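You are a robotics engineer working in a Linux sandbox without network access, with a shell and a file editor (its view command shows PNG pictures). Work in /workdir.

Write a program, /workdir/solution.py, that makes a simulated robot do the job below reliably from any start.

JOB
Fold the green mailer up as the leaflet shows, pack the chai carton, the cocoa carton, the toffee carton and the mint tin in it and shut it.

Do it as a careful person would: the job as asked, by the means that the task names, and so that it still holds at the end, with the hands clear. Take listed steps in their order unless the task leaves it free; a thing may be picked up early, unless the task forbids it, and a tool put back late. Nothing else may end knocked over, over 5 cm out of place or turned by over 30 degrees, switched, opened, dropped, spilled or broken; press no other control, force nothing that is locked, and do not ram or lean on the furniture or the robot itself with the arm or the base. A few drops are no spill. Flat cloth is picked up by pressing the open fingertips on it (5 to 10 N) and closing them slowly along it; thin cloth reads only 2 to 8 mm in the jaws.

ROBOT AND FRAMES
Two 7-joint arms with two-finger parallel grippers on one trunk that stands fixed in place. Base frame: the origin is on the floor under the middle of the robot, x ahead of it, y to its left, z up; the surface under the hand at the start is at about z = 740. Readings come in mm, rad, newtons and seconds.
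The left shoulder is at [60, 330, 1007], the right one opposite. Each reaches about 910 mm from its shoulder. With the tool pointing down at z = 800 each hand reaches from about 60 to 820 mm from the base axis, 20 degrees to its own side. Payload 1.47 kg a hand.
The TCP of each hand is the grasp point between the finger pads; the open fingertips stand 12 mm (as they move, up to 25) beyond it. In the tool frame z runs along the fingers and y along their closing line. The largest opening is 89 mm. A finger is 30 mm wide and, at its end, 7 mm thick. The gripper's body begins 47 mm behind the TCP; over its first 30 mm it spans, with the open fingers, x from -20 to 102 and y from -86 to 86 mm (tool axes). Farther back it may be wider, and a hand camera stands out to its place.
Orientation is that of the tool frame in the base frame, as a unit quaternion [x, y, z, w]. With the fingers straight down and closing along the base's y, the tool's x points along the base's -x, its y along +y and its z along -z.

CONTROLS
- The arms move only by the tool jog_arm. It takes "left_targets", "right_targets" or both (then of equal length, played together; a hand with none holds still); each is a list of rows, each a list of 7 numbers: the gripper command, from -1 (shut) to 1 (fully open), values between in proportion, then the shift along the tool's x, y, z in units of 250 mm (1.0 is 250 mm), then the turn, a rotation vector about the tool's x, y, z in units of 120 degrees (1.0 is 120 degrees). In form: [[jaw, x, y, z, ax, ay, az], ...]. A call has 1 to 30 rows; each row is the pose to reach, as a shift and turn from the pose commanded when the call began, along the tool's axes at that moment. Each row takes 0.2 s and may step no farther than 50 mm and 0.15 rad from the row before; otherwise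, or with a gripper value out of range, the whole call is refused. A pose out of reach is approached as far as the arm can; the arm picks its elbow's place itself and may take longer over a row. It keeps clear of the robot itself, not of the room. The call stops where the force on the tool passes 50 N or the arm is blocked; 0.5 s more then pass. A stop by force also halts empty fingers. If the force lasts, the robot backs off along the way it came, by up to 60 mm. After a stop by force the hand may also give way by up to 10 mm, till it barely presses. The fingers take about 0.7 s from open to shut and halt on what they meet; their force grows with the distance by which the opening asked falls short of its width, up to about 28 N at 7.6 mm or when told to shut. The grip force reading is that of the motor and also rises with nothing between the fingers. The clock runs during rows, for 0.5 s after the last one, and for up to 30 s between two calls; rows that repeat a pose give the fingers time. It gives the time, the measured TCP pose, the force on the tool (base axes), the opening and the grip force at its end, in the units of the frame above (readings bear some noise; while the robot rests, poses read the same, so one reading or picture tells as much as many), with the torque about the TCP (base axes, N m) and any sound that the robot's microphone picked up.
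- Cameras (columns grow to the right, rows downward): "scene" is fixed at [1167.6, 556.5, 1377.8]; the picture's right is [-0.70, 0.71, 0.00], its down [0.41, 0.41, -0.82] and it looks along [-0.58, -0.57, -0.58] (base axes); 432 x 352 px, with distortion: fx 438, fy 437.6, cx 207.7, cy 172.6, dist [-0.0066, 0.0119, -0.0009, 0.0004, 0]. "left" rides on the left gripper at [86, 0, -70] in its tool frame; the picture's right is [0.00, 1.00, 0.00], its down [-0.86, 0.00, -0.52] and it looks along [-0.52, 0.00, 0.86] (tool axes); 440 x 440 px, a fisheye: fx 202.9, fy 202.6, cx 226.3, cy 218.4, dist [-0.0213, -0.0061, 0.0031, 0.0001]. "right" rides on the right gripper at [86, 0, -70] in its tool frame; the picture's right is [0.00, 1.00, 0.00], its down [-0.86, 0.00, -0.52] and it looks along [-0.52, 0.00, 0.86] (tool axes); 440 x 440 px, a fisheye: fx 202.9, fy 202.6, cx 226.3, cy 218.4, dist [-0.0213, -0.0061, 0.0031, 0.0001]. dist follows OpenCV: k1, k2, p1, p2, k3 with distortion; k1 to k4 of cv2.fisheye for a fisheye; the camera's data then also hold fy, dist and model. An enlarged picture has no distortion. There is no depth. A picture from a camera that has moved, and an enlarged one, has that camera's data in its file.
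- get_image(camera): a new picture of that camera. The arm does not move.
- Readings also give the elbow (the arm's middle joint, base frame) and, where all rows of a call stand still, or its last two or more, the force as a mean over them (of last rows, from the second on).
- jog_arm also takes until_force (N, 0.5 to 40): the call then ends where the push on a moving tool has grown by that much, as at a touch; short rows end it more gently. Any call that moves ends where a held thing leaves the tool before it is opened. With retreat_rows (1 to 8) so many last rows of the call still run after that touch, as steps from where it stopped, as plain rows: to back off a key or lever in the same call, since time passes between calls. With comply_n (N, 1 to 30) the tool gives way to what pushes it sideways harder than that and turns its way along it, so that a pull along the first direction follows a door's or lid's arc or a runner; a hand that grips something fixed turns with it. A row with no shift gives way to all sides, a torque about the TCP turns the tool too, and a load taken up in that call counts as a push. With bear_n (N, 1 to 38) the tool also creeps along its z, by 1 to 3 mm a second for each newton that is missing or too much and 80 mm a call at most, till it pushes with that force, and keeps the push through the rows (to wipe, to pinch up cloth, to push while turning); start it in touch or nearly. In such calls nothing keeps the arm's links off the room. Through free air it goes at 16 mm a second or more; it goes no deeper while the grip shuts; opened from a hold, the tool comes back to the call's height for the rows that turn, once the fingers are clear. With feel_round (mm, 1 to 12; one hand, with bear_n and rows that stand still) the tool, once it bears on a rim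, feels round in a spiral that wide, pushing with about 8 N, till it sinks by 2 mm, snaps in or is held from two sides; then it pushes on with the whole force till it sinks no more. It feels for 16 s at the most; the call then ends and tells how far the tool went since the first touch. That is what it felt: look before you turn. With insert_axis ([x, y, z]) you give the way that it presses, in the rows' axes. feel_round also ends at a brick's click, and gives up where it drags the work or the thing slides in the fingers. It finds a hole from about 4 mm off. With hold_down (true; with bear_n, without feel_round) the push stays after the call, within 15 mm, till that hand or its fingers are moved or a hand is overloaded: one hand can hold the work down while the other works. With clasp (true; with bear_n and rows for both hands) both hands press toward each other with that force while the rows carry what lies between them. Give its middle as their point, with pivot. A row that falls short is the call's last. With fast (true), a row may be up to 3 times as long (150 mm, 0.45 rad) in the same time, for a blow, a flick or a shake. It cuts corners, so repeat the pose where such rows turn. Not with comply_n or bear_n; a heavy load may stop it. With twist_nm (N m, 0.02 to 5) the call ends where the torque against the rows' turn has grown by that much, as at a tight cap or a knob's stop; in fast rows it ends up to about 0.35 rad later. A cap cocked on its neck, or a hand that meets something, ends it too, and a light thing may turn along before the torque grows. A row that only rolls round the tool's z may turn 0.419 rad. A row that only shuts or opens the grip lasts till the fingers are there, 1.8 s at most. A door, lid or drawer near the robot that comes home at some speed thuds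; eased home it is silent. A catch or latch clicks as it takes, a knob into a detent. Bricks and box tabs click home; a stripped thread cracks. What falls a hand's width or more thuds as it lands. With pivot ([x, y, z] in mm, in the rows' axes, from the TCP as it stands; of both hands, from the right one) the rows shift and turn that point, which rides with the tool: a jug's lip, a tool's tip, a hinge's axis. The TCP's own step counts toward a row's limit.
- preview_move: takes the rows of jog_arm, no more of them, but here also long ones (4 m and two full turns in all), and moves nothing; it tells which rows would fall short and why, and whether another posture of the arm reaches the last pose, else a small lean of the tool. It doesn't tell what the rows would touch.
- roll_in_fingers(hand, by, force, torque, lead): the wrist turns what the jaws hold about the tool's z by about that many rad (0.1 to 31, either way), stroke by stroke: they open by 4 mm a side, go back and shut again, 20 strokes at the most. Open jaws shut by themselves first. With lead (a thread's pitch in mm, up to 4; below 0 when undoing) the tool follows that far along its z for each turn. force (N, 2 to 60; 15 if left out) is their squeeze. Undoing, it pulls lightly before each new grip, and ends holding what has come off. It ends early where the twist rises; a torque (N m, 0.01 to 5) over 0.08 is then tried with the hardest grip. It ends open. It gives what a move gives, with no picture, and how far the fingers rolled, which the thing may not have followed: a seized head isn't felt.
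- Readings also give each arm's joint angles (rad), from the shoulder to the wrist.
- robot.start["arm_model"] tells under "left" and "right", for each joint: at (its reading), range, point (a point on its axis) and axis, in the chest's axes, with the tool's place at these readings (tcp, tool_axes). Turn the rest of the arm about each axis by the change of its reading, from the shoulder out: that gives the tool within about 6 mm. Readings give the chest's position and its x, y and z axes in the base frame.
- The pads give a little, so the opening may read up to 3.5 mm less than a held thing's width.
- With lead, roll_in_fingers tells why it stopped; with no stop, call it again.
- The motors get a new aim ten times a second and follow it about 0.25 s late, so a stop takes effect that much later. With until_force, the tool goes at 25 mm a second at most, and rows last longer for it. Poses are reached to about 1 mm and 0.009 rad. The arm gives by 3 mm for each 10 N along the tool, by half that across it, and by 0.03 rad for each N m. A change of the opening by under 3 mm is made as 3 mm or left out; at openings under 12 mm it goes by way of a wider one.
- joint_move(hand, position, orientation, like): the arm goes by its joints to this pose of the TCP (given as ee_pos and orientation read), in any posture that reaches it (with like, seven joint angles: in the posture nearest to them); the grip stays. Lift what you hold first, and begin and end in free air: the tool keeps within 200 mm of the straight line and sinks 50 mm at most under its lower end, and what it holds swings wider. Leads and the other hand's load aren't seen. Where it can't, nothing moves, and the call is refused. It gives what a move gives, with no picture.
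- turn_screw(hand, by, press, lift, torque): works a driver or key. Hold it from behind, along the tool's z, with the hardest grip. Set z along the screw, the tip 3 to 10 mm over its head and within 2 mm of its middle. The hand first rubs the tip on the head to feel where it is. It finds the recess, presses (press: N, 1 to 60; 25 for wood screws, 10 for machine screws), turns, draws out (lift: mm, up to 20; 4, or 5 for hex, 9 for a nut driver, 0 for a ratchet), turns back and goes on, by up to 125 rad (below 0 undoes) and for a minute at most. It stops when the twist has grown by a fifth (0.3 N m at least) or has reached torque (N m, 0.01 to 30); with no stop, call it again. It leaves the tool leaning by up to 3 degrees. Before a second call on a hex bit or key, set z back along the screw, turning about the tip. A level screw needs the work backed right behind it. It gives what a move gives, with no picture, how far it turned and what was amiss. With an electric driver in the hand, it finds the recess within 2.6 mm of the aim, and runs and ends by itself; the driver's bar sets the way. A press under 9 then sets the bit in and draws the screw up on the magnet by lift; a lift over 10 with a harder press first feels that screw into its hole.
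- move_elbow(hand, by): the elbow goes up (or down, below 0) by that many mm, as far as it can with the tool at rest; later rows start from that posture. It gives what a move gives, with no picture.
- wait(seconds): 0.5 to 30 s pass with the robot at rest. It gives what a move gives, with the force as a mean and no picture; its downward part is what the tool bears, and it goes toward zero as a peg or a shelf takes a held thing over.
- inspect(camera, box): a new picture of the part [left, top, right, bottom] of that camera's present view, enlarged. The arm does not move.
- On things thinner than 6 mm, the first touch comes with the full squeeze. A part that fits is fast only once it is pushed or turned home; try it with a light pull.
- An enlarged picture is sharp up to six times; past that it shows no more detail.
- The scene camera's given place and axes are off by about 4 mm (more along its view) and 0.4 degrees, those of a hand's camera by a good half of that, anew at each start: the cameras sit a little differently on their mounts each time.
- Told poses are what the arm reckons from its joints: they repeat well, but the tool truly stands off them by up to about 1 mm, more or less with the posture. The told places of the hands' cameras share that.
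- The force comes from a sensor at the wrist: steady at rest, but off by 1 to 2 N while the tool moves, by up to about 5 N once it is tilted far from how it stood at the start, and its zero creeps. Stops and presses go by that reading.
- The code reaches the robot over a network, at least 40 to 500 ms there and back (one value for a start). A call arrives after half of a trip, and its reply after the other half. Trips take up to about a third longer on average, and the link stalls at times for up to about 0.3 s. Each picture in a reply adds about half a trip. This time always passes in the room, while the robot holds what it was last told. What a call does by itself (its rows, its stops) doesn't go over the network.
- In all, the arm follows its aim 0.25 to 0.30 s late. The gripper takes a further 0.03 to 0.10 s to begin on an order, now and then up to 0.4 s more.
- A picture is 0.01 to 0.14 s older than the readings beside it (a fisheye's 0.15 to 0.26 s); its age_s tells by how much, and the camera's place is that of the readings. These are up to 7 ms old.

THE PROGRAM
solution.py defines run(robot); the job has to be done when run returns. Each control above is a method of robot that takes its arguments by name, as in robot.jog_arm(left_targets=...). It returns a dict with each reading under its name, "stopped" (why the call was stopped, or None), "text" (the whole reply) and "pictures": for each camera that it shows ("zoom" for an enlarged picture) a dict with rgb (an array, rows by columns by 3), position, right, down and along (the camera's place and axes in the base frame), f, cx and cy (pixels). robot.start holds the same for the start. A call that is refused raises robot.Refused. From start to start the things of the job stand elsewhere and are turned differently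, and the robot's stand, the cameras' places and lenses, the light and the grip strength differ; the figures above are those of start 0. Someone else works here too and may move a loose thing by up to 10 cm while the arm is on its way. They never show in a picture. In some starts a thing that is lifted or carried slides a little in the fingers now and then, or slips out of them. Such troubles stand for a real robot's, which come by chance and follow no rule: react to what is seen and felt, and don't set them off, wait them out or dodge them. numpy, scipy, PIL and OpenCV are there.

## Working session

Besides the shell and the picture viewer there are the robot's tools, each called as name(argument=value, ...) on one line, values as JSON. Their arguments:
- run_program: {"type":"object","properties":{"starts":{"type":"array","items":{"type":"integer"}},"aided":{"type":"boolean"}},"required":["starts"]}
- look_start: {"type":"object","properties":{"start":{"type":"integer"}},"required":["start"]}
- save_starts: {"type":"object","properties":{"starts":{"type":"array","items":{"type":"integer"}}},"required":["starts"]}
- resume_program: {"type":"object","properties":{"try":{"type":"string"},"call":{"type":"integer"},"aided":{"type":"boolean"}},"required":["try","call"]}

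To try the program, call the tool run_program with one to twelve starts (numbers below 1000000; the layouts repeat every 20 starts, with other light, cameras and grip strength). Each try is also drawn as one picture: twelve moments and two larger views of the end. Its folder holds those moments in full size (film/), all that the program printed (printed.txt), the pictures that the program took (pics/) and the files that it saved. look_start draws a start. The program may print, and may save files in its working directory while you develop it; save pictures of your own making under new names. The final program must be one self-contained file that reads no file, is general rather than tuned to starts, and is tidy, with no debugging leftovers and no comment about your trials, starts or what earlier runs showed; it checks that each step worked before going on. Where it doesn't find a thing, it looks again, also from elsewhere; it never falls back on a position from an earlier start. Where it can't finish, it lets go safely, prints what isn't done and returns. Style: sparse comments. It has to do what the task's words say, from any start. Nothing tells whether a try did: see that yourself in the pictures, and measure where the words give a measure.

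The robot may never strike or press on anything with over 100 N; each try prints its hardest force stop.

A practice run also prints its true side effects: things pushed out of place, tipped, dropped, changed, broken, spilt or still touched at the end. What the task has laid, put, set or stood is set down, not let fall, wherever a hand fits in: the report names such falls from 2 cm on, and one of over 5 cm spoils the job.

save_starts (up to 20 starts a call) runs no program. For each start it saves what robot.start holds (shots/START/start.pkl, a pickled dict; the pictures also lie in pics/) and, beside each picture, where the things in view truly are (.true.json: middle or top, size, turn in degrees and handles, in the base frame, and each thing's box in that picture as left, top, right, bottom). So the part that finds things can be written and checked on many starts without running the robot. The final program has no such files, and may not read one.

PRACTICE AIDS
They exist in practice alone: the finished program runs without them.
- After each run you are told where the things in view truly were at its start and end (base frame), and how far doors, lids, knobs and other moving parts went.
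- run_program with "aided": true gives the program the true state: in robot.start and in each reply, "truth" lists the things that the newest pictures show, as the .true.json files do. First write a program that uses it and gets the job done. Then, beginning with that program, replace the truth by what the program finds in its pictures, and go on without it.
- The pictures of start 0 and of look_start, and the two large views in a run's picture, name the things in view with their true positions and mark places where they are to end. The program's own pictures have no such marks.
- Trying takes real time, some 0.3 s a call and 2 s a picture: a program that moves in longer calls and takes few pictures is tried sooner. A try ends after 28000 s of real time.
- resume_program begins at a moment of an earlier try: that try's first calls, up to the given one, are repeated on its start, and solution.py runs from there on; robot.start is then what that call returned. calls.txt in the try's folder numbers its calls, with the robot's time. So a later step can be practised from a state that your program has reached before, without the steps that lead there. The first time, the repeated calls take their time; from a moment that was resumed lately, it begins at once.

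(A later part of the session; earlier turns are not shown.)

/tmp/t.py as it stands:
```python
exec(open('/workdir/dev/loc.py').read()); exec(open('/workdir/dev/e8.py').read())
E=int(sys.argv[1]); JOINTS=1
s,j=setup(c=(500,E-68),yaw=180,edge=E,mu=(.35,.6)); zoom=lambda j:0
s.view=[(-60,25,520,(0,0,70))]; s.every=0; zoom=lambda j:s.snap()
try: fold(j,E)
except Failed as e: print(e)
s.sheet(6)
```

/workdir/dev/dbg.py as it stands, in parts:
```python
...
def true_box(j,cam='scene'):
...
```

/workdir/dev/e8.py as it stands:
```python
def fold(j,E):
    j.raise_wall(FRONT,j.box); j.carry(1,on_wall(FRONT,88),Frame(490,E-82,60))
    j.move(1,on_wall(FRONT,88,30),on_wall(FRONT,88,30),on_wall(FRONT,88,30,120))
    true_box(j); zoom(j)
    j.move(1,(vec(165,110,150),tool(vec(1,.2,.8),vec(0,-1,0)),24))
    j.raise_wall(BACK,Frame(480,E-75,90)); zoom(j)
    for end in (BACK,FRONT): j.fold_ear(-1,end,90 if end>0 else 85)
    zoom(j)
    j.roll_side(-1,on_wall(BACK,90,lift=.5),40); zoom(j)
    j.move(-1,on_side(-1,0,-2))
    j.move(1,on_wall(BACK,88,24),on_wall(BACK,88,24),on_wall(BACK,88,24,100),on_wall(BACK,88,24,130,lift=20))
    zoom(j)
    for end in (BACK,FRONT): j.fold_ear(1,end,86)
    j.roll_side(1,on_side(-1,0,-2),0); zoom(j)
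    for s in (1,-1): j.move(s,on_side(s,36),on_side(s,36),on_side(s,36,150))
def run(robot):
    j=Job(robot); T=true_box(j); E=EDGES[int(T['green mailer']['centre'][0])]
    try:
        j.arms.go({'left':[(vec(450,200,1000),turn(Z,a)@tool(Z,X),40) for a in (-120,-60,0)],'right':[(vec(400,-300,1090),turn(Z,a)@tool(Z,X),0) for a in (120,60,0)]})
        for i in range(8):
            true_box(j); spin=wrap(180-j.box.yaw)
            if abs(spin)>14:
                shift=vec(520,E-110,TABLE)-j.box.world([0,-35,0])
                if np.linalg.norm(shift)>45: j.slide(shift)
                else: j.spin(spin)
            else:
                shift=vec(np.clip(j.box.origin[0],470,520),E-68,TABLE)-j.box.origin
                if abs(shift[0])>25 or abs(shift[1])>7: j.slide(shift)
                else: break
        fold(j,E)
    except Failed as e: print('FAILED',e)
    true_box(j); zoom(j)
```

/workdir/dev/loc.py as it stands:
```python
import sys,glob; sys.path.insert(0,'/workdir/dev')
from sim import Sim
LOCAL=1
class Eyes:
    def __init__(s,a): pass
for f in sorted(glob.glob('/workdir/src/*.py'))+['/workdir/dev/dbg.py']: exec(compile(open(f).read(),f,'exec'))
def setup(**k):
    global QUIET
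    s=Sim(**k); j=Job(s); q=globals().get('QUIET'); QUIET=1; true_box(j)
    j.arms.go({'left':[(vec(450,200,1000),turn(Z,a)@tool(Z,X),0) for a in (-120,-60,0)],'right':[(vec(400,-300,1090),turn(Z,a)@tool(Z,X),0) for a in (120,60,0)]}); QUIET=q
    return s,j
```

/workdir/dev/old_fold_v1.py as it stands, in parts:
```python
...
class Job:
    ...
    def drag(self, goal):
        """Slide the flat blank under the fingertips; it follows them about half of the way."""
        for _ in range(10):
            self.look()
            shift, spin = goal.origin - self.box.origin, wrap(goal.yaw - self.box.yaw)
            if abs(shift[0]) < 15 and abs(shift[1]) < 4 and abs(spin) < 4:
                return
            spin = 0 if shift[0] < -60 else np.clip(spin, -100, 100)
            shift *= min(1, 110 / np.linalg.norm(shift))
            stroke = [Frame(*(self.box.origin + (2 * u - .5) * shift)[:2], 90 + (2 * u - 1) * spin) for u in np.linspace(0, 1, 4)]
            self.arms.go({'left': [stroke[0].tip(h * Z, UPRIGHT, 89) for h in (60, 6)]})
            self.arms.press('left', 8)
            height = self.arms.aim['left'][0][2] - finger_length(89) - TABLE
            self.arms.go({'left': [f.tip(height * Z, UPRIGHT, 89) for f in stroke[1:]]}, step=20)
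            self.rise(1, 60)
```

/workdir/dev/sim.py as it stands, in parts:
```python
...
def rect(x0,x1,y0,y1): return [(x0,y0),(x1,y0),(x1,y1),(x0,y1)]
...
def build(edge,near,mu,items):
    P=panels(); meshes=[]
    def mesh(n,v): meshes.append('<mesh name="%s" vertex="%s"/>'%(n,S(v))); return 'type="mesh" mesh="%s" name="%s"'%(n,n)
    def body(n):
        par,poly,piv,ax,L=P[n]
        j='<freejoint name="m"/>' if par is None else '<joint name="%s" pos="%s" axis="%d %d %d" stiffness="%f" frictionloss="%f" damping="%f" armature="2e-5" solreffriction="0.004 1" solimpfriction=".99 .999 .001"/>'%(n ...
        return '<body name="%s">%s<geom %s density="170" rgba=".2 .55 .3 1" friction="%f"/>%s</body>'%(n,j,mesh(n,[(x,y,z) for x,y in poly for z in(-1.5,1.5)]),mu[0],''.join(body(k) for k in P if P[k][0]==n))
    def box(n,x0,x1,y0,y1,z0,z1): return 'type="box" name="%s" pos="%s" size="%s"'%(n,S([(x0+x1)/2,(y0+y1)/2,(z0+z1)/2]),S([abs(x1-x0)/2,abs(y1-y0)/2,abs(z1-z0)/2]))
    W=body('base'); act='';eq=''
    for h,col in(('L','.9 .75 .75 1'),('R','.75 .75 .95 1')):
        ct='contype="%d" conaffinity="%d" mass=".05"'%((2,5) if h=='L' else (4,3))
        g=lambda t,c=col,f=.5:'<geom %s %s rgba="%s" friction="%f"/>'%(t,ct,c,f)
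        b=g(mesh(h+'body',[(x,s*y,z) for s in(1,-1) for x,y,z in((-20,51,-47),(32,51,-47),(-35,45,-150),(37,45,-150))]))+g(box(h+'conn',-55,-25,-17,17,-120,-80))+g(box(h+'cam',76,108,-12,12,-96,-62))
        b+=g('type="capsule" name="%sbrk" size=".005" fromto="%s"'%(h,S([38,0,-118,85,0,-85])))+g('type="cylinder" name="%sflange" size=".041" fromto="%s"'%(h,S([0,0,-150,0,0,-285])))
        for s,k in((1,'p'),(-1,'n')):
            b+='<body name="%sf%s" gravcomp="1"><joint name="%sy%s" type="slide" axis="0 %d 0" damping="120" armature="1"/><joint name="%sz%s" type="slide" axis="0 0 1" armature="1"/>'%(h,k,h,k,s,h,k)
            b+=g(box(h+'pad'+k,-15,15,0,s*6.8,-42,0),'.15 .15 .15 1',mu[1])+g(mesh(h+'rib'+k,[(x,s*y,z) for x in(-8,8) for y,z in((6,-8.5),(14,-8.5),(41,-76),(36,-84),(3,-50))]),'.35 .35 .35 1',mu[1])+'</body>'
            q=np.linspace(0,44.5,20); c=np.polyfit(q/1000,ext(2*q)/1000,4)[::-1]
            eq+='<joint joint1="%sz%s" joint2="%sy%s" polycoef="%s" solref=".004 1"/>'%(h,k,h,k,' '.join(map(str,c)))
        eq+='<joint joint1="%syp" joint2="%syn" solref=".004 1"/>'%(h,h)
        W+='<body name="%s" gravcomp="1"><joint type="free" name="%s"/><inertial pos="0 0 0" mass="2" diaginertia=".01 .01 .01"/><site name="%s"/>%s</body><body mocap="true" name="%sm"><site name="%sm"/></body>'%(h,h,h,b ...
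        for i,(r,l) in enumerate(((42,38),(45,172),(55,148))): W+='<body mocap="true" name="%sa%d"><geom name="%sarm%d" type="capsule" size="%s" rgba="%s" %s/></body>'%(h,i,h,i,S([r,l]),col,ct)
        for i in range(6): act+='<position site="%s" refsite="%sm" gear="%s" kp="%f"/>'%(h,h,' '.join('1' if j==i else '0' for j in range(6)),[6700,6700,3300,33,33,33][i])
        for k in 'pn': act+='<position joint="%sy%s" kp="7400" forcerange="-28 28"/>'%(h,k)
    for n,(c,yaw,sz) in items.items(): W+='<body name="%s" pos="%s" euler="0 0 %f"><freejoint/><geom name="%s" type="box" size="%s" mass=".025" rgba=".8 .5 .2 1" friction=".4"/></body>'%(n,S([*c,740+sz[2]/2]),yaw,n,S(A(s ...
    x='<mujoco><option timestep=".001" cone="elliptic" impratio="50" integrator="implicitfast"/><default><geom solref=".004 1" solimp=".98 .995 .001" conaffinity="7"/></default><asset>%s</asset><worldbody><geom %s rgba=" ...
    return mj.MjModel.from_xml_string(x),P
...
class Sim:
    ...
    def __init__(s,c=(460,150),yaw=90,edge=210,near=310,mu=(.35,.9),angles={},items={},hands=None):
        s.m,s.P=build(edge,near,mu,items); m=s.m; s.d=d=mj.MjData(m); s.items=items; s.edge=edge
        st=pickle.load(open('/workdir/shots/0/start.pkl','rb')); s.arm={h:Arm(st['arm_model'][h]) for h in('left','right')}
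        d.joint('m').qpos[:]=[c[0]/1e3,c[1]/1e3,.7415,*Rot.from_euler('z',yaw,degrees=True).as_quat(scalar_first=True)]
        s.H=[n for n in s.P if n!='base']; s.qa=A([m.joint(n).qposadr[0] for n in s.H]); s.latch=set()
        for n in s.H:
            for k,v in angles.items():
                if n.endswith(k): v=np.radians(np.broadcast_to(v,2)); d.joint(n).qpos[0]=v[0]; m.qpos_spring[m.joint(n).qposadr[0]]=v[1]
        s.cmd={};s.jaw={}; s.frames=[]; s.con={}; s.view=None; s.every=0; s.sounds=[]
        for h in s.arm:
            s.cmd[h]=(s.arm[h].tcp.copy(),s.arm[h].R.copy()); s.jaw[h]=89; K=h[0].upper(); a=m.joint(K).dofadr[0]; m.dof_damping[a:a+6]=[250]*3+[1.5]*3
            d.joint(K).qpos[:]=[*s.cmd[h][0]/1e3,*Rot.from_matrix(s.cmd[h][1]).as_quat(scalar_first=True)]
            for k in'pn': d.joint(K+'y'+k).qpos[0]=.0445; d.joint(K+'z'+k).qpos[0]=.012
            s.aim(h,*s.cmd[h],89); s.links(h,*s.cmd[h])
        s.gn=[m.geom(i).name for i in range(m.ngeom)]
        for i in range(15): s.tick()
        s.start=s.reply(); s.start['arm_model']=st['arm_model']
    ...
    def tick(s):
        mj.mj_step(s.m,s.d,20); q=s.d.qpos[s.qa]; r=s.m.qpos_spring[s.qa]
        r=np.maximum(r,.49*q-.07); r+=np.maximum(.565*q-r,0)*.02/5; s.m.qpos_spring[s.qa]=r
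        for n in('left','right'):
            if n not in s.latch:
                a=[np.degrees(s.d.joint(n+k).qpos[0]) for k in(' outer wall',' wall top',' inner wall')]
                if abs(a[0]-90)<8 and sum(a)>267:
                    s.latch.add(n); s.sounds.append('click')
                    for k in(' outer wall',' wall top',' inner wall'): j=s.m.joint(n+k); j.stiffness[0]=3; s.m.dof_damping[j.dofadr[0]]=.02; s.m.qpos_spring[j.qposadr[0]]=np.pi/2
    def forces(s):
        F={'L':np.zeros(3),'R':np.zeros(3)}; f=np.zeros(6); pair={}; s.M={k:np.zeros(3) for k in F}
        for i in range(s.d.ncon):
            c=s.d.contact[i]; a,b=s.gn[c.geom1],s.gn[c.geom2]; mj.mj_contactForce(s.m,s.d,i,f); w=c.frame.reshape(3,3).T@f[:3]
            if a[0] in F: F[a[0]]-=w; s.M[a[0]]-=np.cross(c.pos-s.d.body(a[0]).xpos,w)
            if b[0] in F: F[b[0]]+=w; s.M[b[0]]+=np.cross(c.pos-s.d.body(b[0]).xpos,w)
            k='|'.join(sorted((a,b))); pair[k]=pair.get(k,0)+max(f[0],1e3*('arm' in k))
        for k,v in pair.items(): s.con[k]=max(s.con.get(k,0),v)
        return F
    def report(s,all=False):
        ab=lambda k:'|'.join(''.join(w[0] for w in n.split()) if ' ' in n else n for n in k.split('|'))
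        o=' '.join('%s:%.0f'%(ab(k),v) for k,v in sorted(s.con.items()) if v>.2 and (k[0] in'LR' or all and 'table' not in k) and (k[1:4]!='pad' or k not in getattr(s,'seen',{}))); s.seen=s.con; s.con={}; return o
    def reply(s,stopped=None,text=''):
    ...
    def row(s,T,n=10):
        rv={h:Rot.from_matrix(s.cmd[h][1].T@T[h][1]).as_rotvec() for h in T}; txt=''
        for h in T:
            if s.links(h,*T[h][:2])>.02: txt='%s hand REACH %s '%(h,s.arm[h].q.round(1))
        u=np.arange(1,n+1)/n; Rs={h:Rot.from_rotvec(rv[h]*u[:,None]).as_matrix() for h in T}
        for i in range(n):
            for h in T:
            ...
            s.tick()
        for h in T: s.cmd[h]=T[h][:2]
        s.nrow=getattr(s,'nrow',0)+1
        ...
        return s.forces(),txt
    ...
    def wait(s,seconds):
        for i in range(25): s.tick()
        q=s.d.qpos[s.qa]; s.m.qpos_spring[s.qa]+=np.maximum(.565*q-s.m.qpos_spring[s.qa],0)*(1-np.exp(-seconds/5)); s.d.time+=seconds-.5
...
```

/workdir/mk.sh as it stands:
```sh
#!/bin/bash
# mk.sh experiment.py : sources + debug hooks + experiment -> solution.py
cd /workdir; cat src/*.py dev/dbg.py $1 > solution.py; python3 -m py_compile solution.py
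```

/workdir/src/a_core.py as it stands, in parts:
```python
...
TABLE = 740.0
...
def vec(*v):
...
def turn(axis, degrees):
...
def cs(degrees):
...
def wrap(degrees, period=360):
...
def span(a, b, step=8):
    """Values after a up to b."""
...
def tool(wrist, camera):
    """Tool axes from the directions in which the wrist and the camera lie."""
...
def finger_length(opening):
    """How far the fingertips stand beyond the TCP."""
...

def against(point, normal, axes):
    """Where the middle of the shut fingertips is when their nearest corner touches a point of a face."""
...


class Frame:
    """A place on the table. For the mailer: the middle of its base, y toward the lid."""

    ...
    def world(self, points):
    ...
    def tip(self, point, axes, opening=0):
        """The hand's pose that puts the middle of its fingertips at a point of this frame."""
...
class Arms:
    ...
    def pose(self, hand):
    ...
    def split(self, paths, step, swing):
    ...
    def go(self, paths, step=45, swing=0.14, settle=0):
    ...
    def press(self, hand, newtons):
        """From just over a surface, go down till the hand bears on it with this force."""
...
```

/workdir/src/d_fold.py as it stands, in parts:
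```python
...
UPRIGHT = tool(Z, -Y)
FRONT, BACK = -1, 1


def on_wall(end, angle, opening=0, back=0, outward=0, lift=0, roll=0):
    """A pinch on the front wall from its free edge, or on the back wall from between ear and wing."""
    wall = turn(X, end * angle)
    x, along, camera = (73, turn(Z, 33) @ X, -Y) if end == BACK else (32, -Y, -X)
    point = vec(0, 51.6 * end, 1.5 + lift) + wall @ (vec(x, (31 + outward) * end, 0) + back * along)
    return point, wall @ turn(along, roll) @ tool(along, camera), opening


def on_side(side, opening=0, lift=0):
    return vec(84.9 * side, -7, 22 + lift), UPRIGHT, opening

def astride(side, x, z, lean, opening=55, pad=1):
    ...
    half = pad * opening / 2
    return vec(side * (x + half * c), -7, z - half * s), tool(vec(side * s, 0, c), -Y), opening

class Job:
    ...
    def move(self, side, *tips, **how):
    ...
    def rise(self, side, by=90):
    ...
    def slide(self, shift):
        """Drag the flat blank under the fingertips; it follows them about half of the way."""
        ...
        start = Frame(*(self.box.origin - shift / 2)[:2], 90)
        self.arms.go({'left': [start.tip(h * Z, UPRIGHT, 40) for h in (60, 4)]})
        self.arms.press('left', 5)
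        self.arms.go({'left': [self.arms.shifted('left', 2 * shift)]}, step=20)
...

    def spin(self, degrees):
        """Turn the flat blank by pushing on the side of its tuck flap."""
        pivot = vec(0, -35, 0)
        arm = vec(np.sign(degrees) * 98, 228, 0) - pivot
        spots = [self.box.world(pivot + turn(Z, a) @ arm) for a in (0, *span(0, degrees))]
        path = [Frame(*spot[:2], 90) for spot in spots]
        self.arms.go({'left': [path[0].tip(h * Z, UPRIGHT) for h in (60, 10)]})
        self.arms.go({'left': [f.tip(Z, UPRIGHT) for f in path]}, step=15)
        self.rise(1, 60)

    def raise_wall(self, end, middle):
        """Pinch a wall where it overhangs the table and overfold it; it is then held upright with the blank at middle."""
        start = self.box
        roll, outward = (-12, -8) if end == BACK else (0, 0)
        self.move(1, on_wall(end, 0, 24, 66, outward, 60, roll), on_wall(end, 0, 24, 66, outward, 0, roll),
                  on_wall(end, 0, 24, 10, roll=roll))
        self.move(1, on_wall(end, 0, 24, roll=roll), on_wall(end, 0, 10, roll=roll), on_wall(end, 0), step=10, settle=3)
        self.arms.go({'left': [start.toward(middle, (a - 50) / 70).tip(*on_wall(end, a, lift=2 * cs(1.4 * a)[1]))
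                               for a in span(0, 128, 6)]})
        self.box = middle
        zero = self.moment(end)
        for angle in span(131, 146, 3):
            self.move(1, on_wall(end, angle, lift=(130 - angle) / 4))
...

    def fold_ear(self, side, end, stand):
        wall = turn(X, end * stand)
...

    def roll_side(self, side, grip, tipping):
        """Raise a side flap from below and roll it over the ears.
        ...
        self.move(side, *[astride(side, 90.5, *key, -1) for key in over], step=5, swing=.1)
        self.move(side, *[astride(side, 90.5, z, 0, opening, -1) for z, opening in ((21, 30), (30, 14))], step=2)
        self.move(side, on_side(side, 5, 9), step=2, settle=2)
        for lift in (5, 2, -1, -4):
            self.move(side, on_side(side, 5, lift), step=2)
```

View /workdir/pics/m.png

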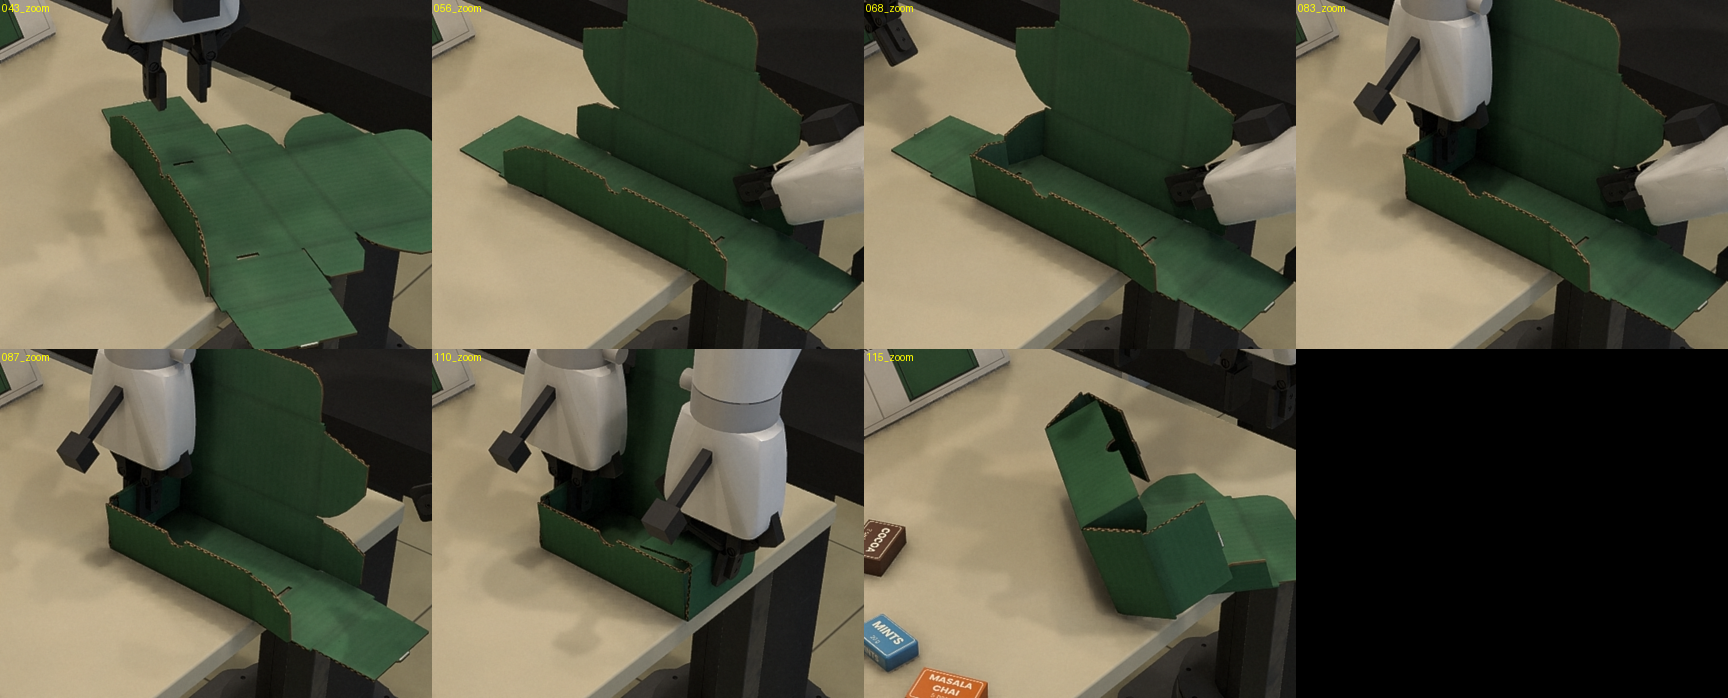

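```bash
cd /workdir && stat -c '%y %n' runs/019*/log.txt runs/019*/pics/000_scene.png runs/019*/film.png | cut -c12-19,36-
python3 - <<'E'
s=open('dev/sim.py').read()
s=s.replace('''        return '<body name="%s">%s<geom %s density="170" rgba=".2 .55 .3 1" friction="%f"/>%s</body>'%(n,j,mesh(n,[(x,y,z) for x,y in poly for z in(-1.5,1.5)]),mu[0],''.join(body(k) for k in P if P[k][0]==n))''',
'''        G={n:poly}
        if n=='base': G={n:rect(-79.6,79.6,-51.4,51.4),**{'base%d%d'%(s+1,i):[(s*x,y) for x,y in r] for s in(1,-1) for i,r in enumerate((rect(79.6,88,11,51.4),rect(79.6,88,-51.4,-11),rect(84.5,88,-11,11)))}}
        if 'inner' in n: G[n.split()[0]+' t a b']=[(np.sign(poly[0][0])*x,y) for x,y in rect(209.4,213,-8.5,8.5)]
        return '<body name="%s">%s%s%s</body>'%(n,j,''.join('<geom %s density="170" rgba=".2 .55 .3 1" friction="%f"/>'%(mesh(k,[(x,y,z) for x,y in v for z in(-1.5,1.5)]),mu[0]) for k,v in G.items()),''.join(body(k) for k in P if P[k][0]==n))''')
s=s.replace("""b+=g(box(h+'pad'+k,-15,15,0,s*6.8,-42,0),'.15 .15 .15 1',mu[1])+g(""","""b+=g(box(h+'pad'+k,-14,14,0,s*2,-40,-1),'.15 .15 .15 1',mu[1])+g(box(h+'tip'+k,-15,15,s*.6,s*6.8,-42,0),'.15 .15 .15 1',.35)+g(""").replace("'.35 .35 .35 1',mu[1])","'.35 .35 .35 1',.35)").replace("f=.5:","f=.35:")
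s=s.replace("*.02/5; s.m.qpos_spring","*.02/5; r=np.minimum(r,np.where(q>0,q,.5*q)+.07); s.m.qpos_spring")
s=s.replace("if abs(a[0]-90)<8 and sum(a)>267:","if abs(a[0]-90)<8 and sum(a)>267 and a[1]>82:")
s=s.replace("        return F\n","""        for w in getattr(s,'watch',()):
            for g,n in enumerate(s.gn):
                if n[0] in F and n[0]!=w[0]:
                    for g2,n2 in enumerate(s.gn):
                        if n2.endswith(w) or w in F and n2[0]==w:
                            D=1e3*mj.mj_geomDistance(s.m,s.d,g,g2,.02,None); k=n[0]+'~'+(n2 if w not in F else w)
                            if D<s.gap.get(k,(19,))[0]: s.gap[k]=(D,n[1:])
        return F
""")
s=s.replace("s.con={}; s.view","s.con={}; s.gap={}; s.view")
s=s.replace("s.seen=s.con; s.con={}; return o","s.seen=s.con; s.con={}; o+=''.join(' %s%s~%s=%.0f'%(k[0],n,ab(k[2:]),D) for k,(D,n) in s.gap.items()); s.gap={}; return o")
open('dev/sim.py','w').write(s)
s=open('src/d_fold.py').read()
a=s.index("    def fold_ear"); b=s.index("    def roll_side")
s=s[:a]+'''    def fold_ear(self, side, end):
        """Sweep an ear round by its foot, far enough for it to spring back to square."""
        def at(angle, gap=0, back=0):
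            c, s = cs(angle)
            keys = (([1.5, 1.2, 1, .6, .2], [-.3, -1, -1, -.6, -.5], [17, 17, 14, 10, 8]) if end == BACK else
                    ([1, 1, 1, .85, .3], [0, 0, 0, 0, .05], [7, 7, 6, 5.5, 5.5]))
            out, lean, height = (np.interp(angle, [-10, 30, 60, 100, 150], v) for v in keys)
            axes = tool(vec(side * out, lean, 1), vec(-.6 * side * lean, -1, 0))
            normal = vec(side * s, end * c, 0)
            point = against(vec(side * (85 + 39 * c), end * (51.6 - 39 * s), 0) + (1.5 + gap) * normal, normal, axes)
            point[2] = height + np.abs(axes[2, :2]) @ [15, 6.8]
            return point - back * axes[:, 2], axes

        first = -8 if end == BACK else -25
        self.move(side, at(first, 10, 100), at(first, 10), *map(at, span(first, 157, 11)))
        self.arms.wait(3)
        self.move(side, *map(at, span(157, 85, 12)), at(85, 10), at(80, 20, 110))

'''+s[b:]
s=s.replace("(32, -Y, -X)","(32, turn(Z, 20) @ -Y, -X)").replace("span(131, 146, 3)","span(131, 152, 3)")
s=s.replace('''((21, 30), (30, 14))], step=2)
        self.move(side, on_side(side, 5, 9), step=2, settle=2)
        for lift in (5, 2, -1, -4):
            self.move(side, on_side(side, 5, lift), step=2)''','''((21, 30), (23, 14))], step=2)
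        self.move(side, on_side(side, 7, 1), step=2, settle=2)
        for lift in (-3, -6, -9):
            self.move(side, on_side(side, 7, lift), step=2)''')
open('src/d_fold.py','w').write(s)
s=open('dev/e8.py').read()
s=s.replace(",end,90 if end>0 else 85)",",end)").replace(",end,86)",",end)").replace("FRONT,88","FRONT,90")
open('dev/e8.py','w').write(s)
E
sed -i "s/mu=(.35,.6)); zoom=lambda j:0/mu=(.35,.9)); s.watch=['wing','lid','table','leaflet','L']/" /tmp/t.py
python3 /tmp/t.py 230 | sed 's/ q[-0-9., ]*|/ |/' | grep -v moment | cut -c1-200 | head -58
```

```text
03:02:20 runs/019_start4/log.txt
02:54:44 runs/019_start7/log.txt
00:00:00 runs/019_start4/pics/000_scene.png
00:00:00 runs/019_start7/pics/000_scene.png
00:00:00 runs/019_start4/film.png
00:00:00 runs/019_start7/film.png
t9 |L 35,-92,2 o24 |     Ltipn~table=19
t11 |L 32,-82,1 o3 | M -0,0,2 -180 t0    Lpadn|fw:28 Lpadp|fw:28 Ltipn~table=9
t15 |L 32,-33,26 o3 F-0,-1,4 | M -0,-0,2 180 t0 fw=128    Ltipn~table=9
t16 |L 32,-30,24 o3 F-1,-1,7 | fw=134    Lpadp~table=0
t17 |L 32,-29,23 o3 F-1,-1,10 | fw=137 lfe=-4 rfe=-4    Ltipp~table=13
t17 |L 32,-28,21 o3 F-1,-1,13 | fw=140 lfe=-8 rfe=-8    Lribp~table=0
t18 |L 32,-27,20 o3 F-2,-0,15 T-17,3,1 | fw=144 lfe=-15 rfe=-15    Lribp~table=0
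t18 |L 32,-26,19 o3 F-2,-0,18 T-29,5,-0 | fw=147 lfe=-29 rfe=-29    Lpadn~table=0
t19 |L 32,-25,17 o3 F-2,1,20 T-25,1,-4 | fw=150 lfe=-46 rfe=-46   Lbody|bw:2 Lbody~table=3
t20 |L F-2,-11,44 T95,-12,6 |    Lbody|bw:28 Lbody~table=3
t28 |L F-2,-9,41 T104,-19,13 |    Lbody|bw:27 Lbody~table=3
t30 |L 32,-52,33 o3 F-0,-0,1 | fw=90 lfe=-17 rfe=-17    Lribp~table=0
t34 |L -51,12,33 o3 F-0,1,2 | M 10,15,2 60 t0    
t36 |L 73,-52,145 o30 | fw=87 lfe=-15 rfe=-15   
  TRUE M -1,-0,2 60 t0 fw=87 lfe=-15 rfe=-15
t39 |L 165,110,150 o24 |    
t41 |L 81,88,2 o24 | fw=84    Lpadp~rlw=8 Ltipp~lid=8
t43 |L 73,83,2 o3 | M -0,-1,3 60 t2 lfe=-13 rfe=-13 row=-5 rwt=-2   Lcam|riw:0 Lpadn|bw:18 Lpadn|rbe:10 Lpadp|bw:19 Lpadp|rbe:11 Lbody~rlw=0 Ltipp~lid=5
t48 |L 49,77,27 o3 F0,0,4 | M 2,12,2 90 t0 bw=128 riw=-5 row=-3 rwt=-5   Lcam|riw:0 Lbody~rlw=0 Ltipn~lid=5 Ltipp~table=13
t48 |L 73,30,24 o3 F-0,-0,9 | bw=134   Lbody|rwt:0 Ltipn~rlw=3 Lpadn~lid=0 Ltipp~table=11
t49 |L 73,29,23 o3 F-1,-1,11 T-1,21,-5 | bw=137 lbe=-4 row=-8   Lbody|rwt:0 Ltipn~rlw=3 Ltipn~lid=5 Ltipp~table=11
t50 |L 73,28,22 o3 F-1,2,5 T-25,8,-10 | bw=140 lbe=-9 row=-11    Lpadn~rlw=0 Ltipn~lid=5 Ltipp~table=10
t50 |L 74,26,20 o3 F-0,-0,22 T6,38,-5 | bw=143 lbe=-16 lfe=-11 rfe=-11 row=-14   Lbody|rwt:0 Ltipp~rlw=3 Lpadp~lid=0 Ltipp~table=9
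t51 |L 74,25,19 o3 F2,6,35 T64,57,-19 | M 1,-1,3 90 t1 bw=146 lbe=-33 lid=4 row=-20    Ltipp~rlw=3 Ltipp~lid=5 Ltipp~table=0
t59 |L F2,-1,26 T5,43,-1 | lbe=-36 rwt=-3    Ltipp~rlw=4 Ltipp~lid=6 Ltipp~table=0
t61 |L 73,52,33 o3 | bw=90 lbe=-17 riw=-3 row=-13    Ltipp~rlw=0 Lpadn~lid=0 Ltipp~table=10
t67 |R -56,22,16 o0 F-1,-1,0 | M -1,1,3 90 t1 lbe=155 lfe=-8 rfe=-8 row=-10   Rcam|table:14 Rribn|lbe:1 Rtipn|lbe:7 Lbody~rlw=0 Ltipp~lid=6 Rcam~table=-0 Rconn~llw=18 Rconn~lid=18
t70 |    Rtipn|lbe:2 Lconn~rlw=3 Rconn~llw=17 Ltipp~lid=6 Rconn~lid=18 Rtipp~table=8
t72 |L |R -177,-36,97 o0 | lbe=85   Rtipn|lbe:1 Lbody~rlw=0 Lpadp~lid=0 Rtipn~table=0
t78 |R -57,-20,9 o0 F-1,2,1 | M -1,-2,3 91 t1 fw=81 lfe=151 llw=-3 lid=1 row=-7   Rtipn|lbe:6 Rtipn|lfe:3 Rtipp|base:3 Lpadp~rlw=0 Lpadp~lid=0 Rtipp~table=0 Rconn~llw=0 Rconn~lid=4
t81 |    Rtipn|lfe:2 Rtipp|base:1 Lconn~rlw=3 Rconn~llw=0 Lpadn~lid=0 Rconn~lid=4 Rtipp~table=6
t83 |R -193,-27,91 o0 | M -2,-0,4 90 t1 lbe=51 lfe=83 low=-3 rwt=-1   Rconn|llw:0 Rtipn|lfe:1 Rtipp|base:3 Rtipp|base00:4 Rtipp|lbe:0 Rtipp|low:4 Lpadn~rlw=0 Rconn~llw=-0 Lpadp~lid=0 Rconn~lid=2 Rribn
t84 |R -268,-7,189 o55 |     Lconn~rlw=3 Ltipn~lid=7
t87 |L 98,52,36 o3 | M 19,0,58 90 t41 bw=84 rfe=-6 riw=-1    Lbody~rlw=0 Ltipp~lid=7
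t89 |R -161,-7,108 o55 |     Lconn~rlw=4 Lpadn~lid=0
t95 |L 74,52,32 o3 F5,0,-3 T23,-64,19 |R -82,-7,67 o55 F-9,1,15 T2,44,2 | M 1,-0,2 90 t0 bw=90 lbe=86 lfe=86 liw=58 llw=-1 low=16 lwt=84   Rpadp|liw:1 Rribn|liw:1 Rtipn|liw:1 Rtipn|ltab:1 Rtipp|liw:18
t98 |L 78,52,32 o3 F24,-1,-12 T2,-25,23 |R -73,-6,46 o45 F-32,-0,38 T107,-181,121 | M 5,-1,1 91 t0 fw=83 lfe=83 low=12 lwt=86 lid=3 force  Rconn|llw:20 Rconn|lid:24 Rtipp|liw:23 Lconn~rlw=0 Ltipp~lid=
force
```

```bash
cd /workdir && python3 - <<'E'
s=open('dev/sim.py').read()
s=s.replace("if D<s.gap.get(k,(19,))[0]","if D!=0 and D<s.gap.get(k,(14,))[0]")
s=s.replace("if n[0] in F and n[0]!=w[0]:","if n[0] in getattr(s,'moving','') and n[0]!=w[0]:")
s=s.replace("        rv={h:Rot","        s.moving=[h[0].upper() for h in T]; rv={h:Rot")
s=s.replace("        for i in range(25): s.tick()","        s.moving=''\n        for i in range(25): s.tick()")
open('dev/sim.py','w').write(s)
s=open('src/d_fold.py').read()
s=s.replace("vec(-.6 * side * lean, -1, 0))","vec(side * lean, -1, -lean))").replace("[1.5, 1.2, 1, .6, .2]","[1.5, 1.2, 1, .6, 0]")
s=s.replace("        self.move(side, *map(at, span(157, 85, 12)), at(85, 10), at(80, 20, 110))",
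"""        if end == BACK:
            self.move(side, at(140, 0, 20), at(125, 0, 55), at(125, 0, 75), at(30, 0, 120), step=15)
        else:
            self.move(side, *map(at, span(157, 85, 12)), at(85, 10), at(80, 20, 110))""")
s=s.replace("[0, 0, 0, 0, .05], [7, 7, 6, 5.5, 5.5]","[0, 0, -.1, -.12, -.03], [7, 7, 6, 6, 6]")
s=s.replace("span(131, 152, 3)","span(131, 137 if end == BACK else 149, 3)")
open('src/d_fold.py','w').write(s)
E
sed -i 's/(BACK,FRONT)/(FRONT,BACK)/' dev/e8.py; sed -i "s/'leaflet','L'/'leaflet','L','R'/" /tmp/t.py
python3 /tmp/t.py 230 | sed 's/ q[-0-9., ]*|/ |/' | grep -v moment | cut -c1-200 | tail -n +22
```

```text
t58 |L 73,52,33 o3 F0,1,2 | bw=90 lfe=-11 rfe=-11    Ltipp~rlw=3 Ltipp~lid=5 Ltipp~table=13
t64 |L F1,-2,1 T-11,-6,30 |R -57,-20,8 o0 F-1,2,0 | M 1,-2,2 91 t0 lfe=151 riw=-2 row=-4 rwt=-2   Rtipn|lfe:2 Rtipp~table=6 Rconn~llw=3 Rconn~lid=12
t67 |    Rtipn|lfe:2
t70 |L F0,1,1 |R -192,-27,92 o0 | M 0,-0,2 90 t0 lfe=83   Rtipn|lfe:1 Rconn~llw=3 Rconn~lid=11 Rtipp~table=5
t76 |L 74,52,33 o3 F3,2,1 |R -47,20,16 o0 F-2,-2,1 | fw=54 lbe=155 lfe=130 rfe=-8   Rbody|lfe:5 Rribn|lbe:2 Rtipn|lbe:2 Rtipp|lbe:1 Rtipp|lfe:0 Rtipp~table=8
t79 |    Rbody|lfe:2 Rtipn|lbe:2
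t83 |L 73,52,33 o3 F0,0,1 |R -209,-20,93 o0 | fw=49 lbe=84 lfe=79   Rribn|lbe:3 Rtipn|lbe:1
t85 |R -268,-7,189 o55 |    
t87 |L 98,52,36 o3 | M 19,0,55 90 t41 bw=85    Ltipn~rlw=3 Ltipn~lid=5
t89 |R -161,-7,108 o55 |    
t95 |L 73,52,33 o3 F1,0,1 |R -79,-7,63 o55 F-1,-0,1 | M 0,-0,2 90 t0 bw=90 lbe=89 lfe=82 liw=34 low=79 lwt=39 rfe=-6   Rribn|liw:0 Rribn|ltab:0 Rtipn|liw:1 Rtipp|low:1 Ltipp~rlw=3 Ltipp~lid=5
t99 |R -72,-7,26 o39 F1,-0,12 T6,-26,6 | fw=51 lfe=88 liw=114 low=88 lwt=28   Rpadp|low:4 Rtipn|liw:10 Rtipp|low:2 Rconn~llw=2 Rconn~lid=2
t101 |L 72,51,33 o3 F-6,-2,3 |R -82,-7,23 o17 F6,2,0 | M -2,-0,2 90 t0 liw=132 lwt=33   Rpadn|liw:15 Rtipn|liw:9 Rconn~llw=2 Rconn~lid=2
t102 |L 72,51,33 o3 F-4,-2,2 |R -85,-7,23 o10 F5,2,-0 | M -1,-0,2 90 t0 lfe=91 low=91 lwt=42    Rconn~llw=2 Rconn~lid=2
t103 |L F-2,-1,2 |R -85,-7,22 o10 F-0,1,10 | lwt=45    Rconn~llw=1 Rconn~lid=1
t103 |R -85,-7,21 o10 F1,1,15 |     Rconn~llw=1 Rconn~lid=1
t104 |R -85,-7,19 o10 F0,0,20 | fw=53 lwt=47    Rconn~llw=1 Rconn~lid=1
t105 |L 73,52,33 o3 |R -85,-7,19 o8 F0,0,-1 |     Rconn~lid=2 Rconn~llw=2
t107 |L 182,55,123 o24 | M 0,-0,2 90 t0     Lconn~rlw=4 Ltipp~lid=6
t113 |L 66,-9,9 o0 | fw=58 liw=125 lwt=54 rfe=38   Lribp|rfe:1 Lconn~rlw=6 Ltipn~table=6
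t114 |L 57,-20,8 o0 |     Lconn~rlw=13 Ltipn~table=6
t117 |    
t119 |L 192,-27,92 o0 | fw=60 row=-2    Ltipn~table=5 Lconn~rlw=6
t125 |L 47,20,16 o0 F3,-1,2 |R F-3,0,-0 | lwt=56 rbe=156 rfe=138   Lbody|rfe:6 Lribp|rbe:2 Ltipn|rbe:1 Ltipp|rbe:2 Ltipn~table=8
t128 |    Lbody|rfe:2 Ltipp|rbe:2
t132 |L 209,-20,93 o0 |R | liw=123 rbe=84 rfe=76   Lribn|rfe:1 Lribp|rbe:5 Ltipp|rbe:1 Ltipn~table=14
t134 |L 268,-7,189 o55 |    
t135 |     Rconn~llw=3 Rconn~lid=3
t137 |L 172,-7,-77 o55 |    
t142 |L 79,-7,63 o55 F1,-0,1 | rbe=89 rfe=84 riw=35 row=79 rwt=38   Lribp|riw:1 Lribp|rtab:0 Ltipn|row:2 Ltipp|riw:1 Rconn~llw=3 Rconn~lid=3
t145 |L 72,-7,23 o38 F2,0,4 | rfe=91 riw=89 row=89 rwt=56   Lpadn|row:4 Ltipn|row:2 Ltipp|riw:2 Lconn~rlw=3 Lconn~lid=3
t147 |L 83,-7,23 o16 F-2,-0,1 T2,21,5 |R F2,0,-1 | riw=117 rwt=53   Lpadp|riw:7 Ltipp|riw:2 Lconn~rlw=4 Lconn~lid=4
t148 |L 85,-7,23 o10 F3,0,1 T0,18,-0 |R F-3,-0,-1 | riw=123    Lconn~rlw=4 Lconn~lid=4
t149 |L 85,-7,22 o10 F3,-0,10 | rwt=56    Lconn~rlw=4 Lconn~lid=4
t150 |L 85,-7,21 o9 F1,-0,15 T7,29,-11 |     Lconn~rlw=4 Lconn~lid=4
t151 |L 85,-7,18 o9 F2,-0,15 T0,30,-0 | riw=121 rwt=58    Lconn~rlw=3 Lconn~lid=3
t153 |L 85,-7,172 o36 | rbe=86 rfe=77 riw=68 row=52 rwt=35   Ltipp|riw:1 Lconn~rlw=3 Lconn~lid=3
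t154 |R -85,-7,172 o36 | M -43,-143,52 52 t76 bw=76 fw=56 lbe=85 lfe=76 liw=74 low=55 lwt=35 rlw=3   Rtipn|liw:1 Rconn~llw=4 Rconn~lid=4
```

```bash
cd /workdir && python3 - <<'E'
s=open('src/d_fold.py').read()
a=s.index("    def fold_ear"); b=s.index("    def roll_side")
s=s[:a]+'''    def fold_ear(self, side, end):
        """Sweep an ear round by its foot, far enough for it to spring back to square."""
        def at(x, y, z, outward, backward):
            axes = tool(vec(side * outward, backward, 1), vec(side * backward, -1, -backward))
            return vec(side * x, y, z + np.abs(axes[2, :2]) @ [15, 6.8]), axes

        there, away = EAR_SWEEPS[end]
        self.move(side, *[at(*key) for key in there[:2]])
        self.move(side, *[at(*key) for key in there[2:]], step=10)
        self.arms.wait(3)
        self.move(side, *[at(*key) for key in away], step=25)

'''+s[b:]
s=s.replace('''FRONT, BACK = -1, 1
''','''FRONT, BACK = -1, 1
# Ways of the shut fingertips, in and out: x, y, height, and the hand's outward and backward slope.
EAR_SWEEPS = {
    BACK: ([(205, 66, 70, 1.5, -.3), (126, 82, 17, 1.5, -.3), (127, 62, 17, 1.4, -.6), (126, 44, 17, 1.2, -.9),
            (116, 26, 14, 1.1, -.8), (100, 14, 12, .9, -.6), (85, 6, 10, .6, -.45), (70, 8, 10, .4, -.42),
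            (60, 16, 10, .25, -.42), (53, 23, 10, .2, -.42)],
           [(60, 16, 10, .25, -.42), (70, 8, 12, .4, -.42), (85, 6, 16, .6, -.45), (104, 8, 24, .9, -.5), (175, -10, 80, 1, -.3)]),
    FRONT: ([(190, -85, 80, 1, 0), (120, -90, 7, 1, 0), (125, -62, 7, 1, 0), (122, -45, 7, 1, 0), (112, -29, 6, 1, -.1),
             (95, -19, 6, .8, -.15), (80, -19, 6, .5, -.15), (66, -19, 6, .3, -.12), (55, -21, 6, .2, -.1)],
            [(66, -19, 6, .2, -.12), (80, -19, 6, .5, -.15), (98, -19, 8, .8, -.15), (175, -25, 80, 1, 0)])}
''')
open('src/d_fold.py','w').write(s)
s=open('src/a_core.py').read()
a=s.index("def against"); b=s.index("class Frame")
open('src/a_core.py','w').write(s[:a]+s[b:])
E
sed -i 's/(FRONT,BACK)/(BACK,FRONT)/' dev/e8.py
python3 /tmp/t.py 230 | sed 's/ q[-0-9., ]*|/ |/' | grep -v moment | cut -c1-200 | tail -n +22 | head -22
```

```text
t58 |L 73,52,33 o3 F0,1,2 | bw=90 lfe=-11 rfe=-11    Ltipp~rlw=3 Ltipp~lid=5 Ltipp~table=13
t61 |R -126,82,26 o0 | row=-5   
t65 |L 74,52,33 o3 F5,2,1 |R -54,22,17 o0 F-4,-3,5 T-29,10,-7 | fw=92 lbe=153 lfe=5 riw=-2 rwt=-2   Rbody|fw:6 Rbody|lfe:7 Rribn|lbe:2 Rtipn|lbe:3 Rtipp|lbe:1 Rtipp~table=11
t68 |    Rbody|fw:5 Rtipn|lbe:3
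t71 |L 73,52,33 o3 F0,1,1 |R -175,-10,87 o0 | fw=86 lbe=84 rfe=-9   Rbody|lfe:5 Rribn|lbe:1 Rtipn|lbe:0 Rtipp~table=11
t73 |R -120,-90,12 o0 |     Rtipp~table=7
t76 |L F2,-2,1 T-11,-0,33 |R -55,-21,9 o0 F-1,1,1 | M 1,-2,2 91 t0 lfe=153   Rtipn|lfe:3 Rtipp~table=6
t79 | fw=84   Rtipn|lfe:2
t82 |L F-0,1,1 |R -175,-25,85 o0 | M 0,-0,2 90 t0 lfe=84   Rtipn|lfe:2 Rtipp~table=5
t83 |R -268,-7,189 o55 |    
t86 |L 98,52,36 o3 | M 19,0,55 90 t40 bw=85 lbe=82    Ltipp~rlw=4 Ltipp~lid=5
t88 |R -161,-7,108 o55 | rfe=-6   
t94 |L 73,52,33 o3 F1,-1,1 |R -79,-7,64 o55 F-1,0,1 | M 1,-0,2 90 t0 bw=90 fw=82 lbe=89 lfe=87 liw=34 low=78 lwt=39   Rribn|liw:0 Rribn|ltab:0 Rtipn|liw:1 Rtipp|low:1 Ltipp~rlw=3 Ltipp~lid=5
t97 |R -72,-7,23 o37 F-1,0,2 | lfe=89 liw=74 low=88 lwt=71   Rpadp|low:2 Rtipn|liw:2 Rtipp|low:2 Rconn~llw=1 Rconn~lid=1
t99 |L 72,51,33 o3 F-2,-1,1 T-5,15,1 |R -83,-7,23 o15 F2,1,-0 | M -1,-0,2 90 t0 liw=103 lwt=68   Rtipn|liw:1 Rconn~llw=1 Rconn~lid=1
t100 |L 73,52,33 o3 F-2,-1,1 |R -85,-7,23 o9 F2,1,-1 | liw=108 lwt=72    Rconn~llw=1 Rconn~lid=1
t101 |R -85,-7,21 o9 F0,-0,7 | M 0,-0,1 90 t0 liw=105 lwt=76    Rconn~llw=1 Rconn~lid=1
t102 |R -85,-7,20 o9 F-1,-0,12 | liw=101 lwt=80    Rconn~llw=2 Rconn~lid=2
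t103 |R -85,-7,18 o10 F-1,-0,18 | fw=84 liw=91 lwt=90  ['click']  Rconn~llw=2 Rconn~lid=2
t103 |R -85,-7,19 o9 F-0,-0,-1 |     Rconn~llw=2 Rconn~lid=2
t105 |L 182,55,123 o24 | bw=85 rfe=-5    Ltipn~rlw=3 Ltipn~lid=5
t109 |L 126,82,26 o0 |    
```

```bash
cd /workdir && python3 - <<'E'
s=open('src/d_fold.py').read()
a=s.index("    BACK: (["); b=s.index("    FRONT: ([")
s=s[:a]+'''    BACK: ([(205, 66, 70, 1.5, -.3), (126, 82, 17, 1.5, -.3), (127, 62, 17, 1.4, -.6), (126, 44, 17, 1.2, -.75),
            (116, 26, 17, 1, -.55), (100, 14, 17, .8, -.35), (85, 6, 17, .5, -.25), (70, 8, 17, .3, -.25),
            (60, 16, 17, .2, -.3), (53, 24, 17, .1, -.35)],
           [(60, 16, 17, .2, -.3), (70, 8, 17, .3, -.25), (85, 6, 17, .5, -.25), (104, 8, 24, .8, -.35), (175, -10, 80, 1, -.2)]),
'''+s[b:]
s=s.replace("(55, -21, 6, .2, -.1)","(54, -22.5, 6, .2, -.1)")
s=s.replace("22 + lift), UPRIGHT, opening","22 + lift), tool(vec(0, -.12, 1), -Y), opening").replace("tool(vec(side * s, 0, c), -Y), opening","tool(vec(side * s, -.12 * min(1, 2 * c), c), -Y), opening")
s=s.replace("start.tip(h * Z, UPRIGHT, 40)","start.tip(h * Z, UPRIGHT, 89)").replace("press('left', 5)","press('left', 8)")
a=s.index("    def spin"); b=s.index("    def raise_wall")
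s=s[:a]+'''    def spin(self, degrees):
        """Turn the flat blank by pushing on the edge of whichever of its ends has most table around it."""
        def way(x, y, heading):
            toward = turn(Z, heading)
            spot = toward @ vec(x, -np.sign(degrees) * y, 0)
            pivot = BALANCE - (spot - BALANCE) * 130 ** 2 / np.sum((spot - BALANCE) ** 2)
            return self.box.world([pivot + turn(Z, a) @ (spot - pivot) for a in (0, *span(0, degrees))])

        def room(spots):
            return min((spots[:, :2] - [330, self.edge - 380]).min(), ([660, self.edge] - spots[:, :2]).min())

        spots = max((way(*end) for end in ((188, 70, 0), (228, 98, 90), (188, 70, 180), (80, 156, 270))), key=room)
        path = [Frame(*spot[:2], 90) for spot in spots]
        self.arms.go({'left': [path[0].tip(h * Z, UPRIGHT) for h in (60, 2)]})
        self.arms.press('left', 2)
        height = self.arms.pose('left')[0][2] - finger_length(0) - TABLE
        self.arms.go({'left': [f.tip(height * Z, UPRIGHT) for f in path]}, step=15)
        self.rise(1, 60)

'''+s[b:]
s=s.replace("FRONT, BACK = -1, 1\n","FRONT, BACK = -1, 1\nBALANCE = vec(0, 48, 0)\n")
open('src/d_fold.py','w').write(s)
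s=open('dev/e8.py').read()
a=s.index("        for i in range(8)"); b=s.index("        fold(j,E)")
s=s[:a]+'''        j.edge=E; y0=j.box.yaw
        for i in range(10):
            true_box(j); spin=wrap(163-j.box.yaw)
            if abs(spin)>30:
                shift=vec(490,E-140,TABLE)-j.box.world(BALANCE)
                if np.linalg.norm(shift)>55: j.slide(shift)
                else: j.spin(np.clip(spin,-65,65))
            else:
                reach=min(j.box.world([(18,-88,0),(46,-77,0)])[:,1])
                shift=vec(np.clip(j.box.origin[0],490,530)-j.box.origin[0],E+12-reach,0)
                if abs(shift[0])>25 or abs(shift[1])>7: j.slide(shift)
                else: break
        if abs(y0)<100: return
'''+s[b:]
s=s.replace("vec(400,-300,1090)","vec(330,-400,1130)")
open('dev/e8.py','w').write(s)
E
python3 /tmp/t.py 230 | sed 's/ q[-0-9., ]*|/ |/' | grep -v moment | cut -c1-170 | tail -n +24 | grep -E "lbe|rbe|click|lw"
```

```text
t65 |R -53,24,22 o0 F-2,-2,-0 | M -0,1,2 89 t0 lbe=157 riw=-2 rwt=-2   Rribn|lbe:2 Rtipn|lbe:3 Rtipp|lbe:1 Rconn~llw=9 Rconn~lid=9
t68 |    Rtipn|lbe:2
t71 |L F0,1,1 |R -175,-10,86 o0 | M -0,0,2 90 t0 lbe=86 lfe=-9 rfe=-9   Rribn|lbe:1 Rtipn|lbe:2 Rconn~llw=11 Rconn~lid=14
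t85 |L 98,52,36 o3 | M 19,0,55 90 t40 bw=85 lbe=84    Ltipp~rlw=4 Ltipp~lid=5
t94 |L 73,52,33 o3 F1,0,1 |R -79,-7,63 o55 F-1,-0,1 | M 0,-0,2 90 t0 bw=90 fw=82 lbe=89 lfe=88 liw=33 low=81 lwt=39   Rribn|liw:0 Rribn|ltab:0 Rtipn|liw:1 Ltipp~rlw=3 Lti
t97 |R -72,-7,23 o37 F-1,-0,2 | liw=75 low=88 lwt=72   Rpadp|low:4 Rtipn|liw:2 Rtipp|low:2 Rconn~llw=14 Rconn~lid=14
t99 |L 72,51,33 o3 F-2,-1,1 |R -83,-7,23 o15 F3,1,-0 T-0,-18,2 | M -1,-0,2 90 t0 liw=104 lwt=68   Rpadn|liw:6 Rtipn|liw:2
t100 |L 73,52,33 o3 F0,-0,1 |R -85,-7,23 o9 F0,0,-1 | lfe=90 liw=107 lwt=73   
t101 |R -85,-7,21 o9 F-0,1,7 | M 0,-0,1 90 t0 liw=105 lwt=76   
t102 |L F0,-1,1 |R -85,-7,20 o9 F-1,1,13 | liw=99 lwt=81   
t102 |R -85,-7,18 o9 F-1,0,17 | fw=84 liw=91 lwt=90  ['click'] 
t105 |L 182,55,123 o24 | bw=85 rfe=-5    Ltipn~rlw=3 Ltipn~lid=5
t113 |L 53,24,23 o0 F1,-2,-0 | M -0,1,2 91 t1 rbe=154 row=-3   Lribp|rbe:2 Ltipn|rbe:1 Ltipp|rbe:3
t116 |    Ltipp|rbe:2
t119 |L 175,-10,86 o0 |R | M 0,0,2 90 t1 rbe=85   Lribp|rbe:1 Ltipp|rbe:2
t131 | rbe=83   
t139 |L 79,-7,63 o55 F1,-0,1 | rbe=88 rfe=88 riw=34 row=82 rwt=39   Lribp|riw:1 Lribp|rtab:0 Ltipp|riw:1
t148 |L 85,-7,18 o9 F1,-1,17 |R F-1,-1,1 T3,3,-27 | riw=90 rwt=90  ['click'] 
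```

```bash
cd /workdir && ./mk.sh dev/e8.py
```

```text
(no output)
```

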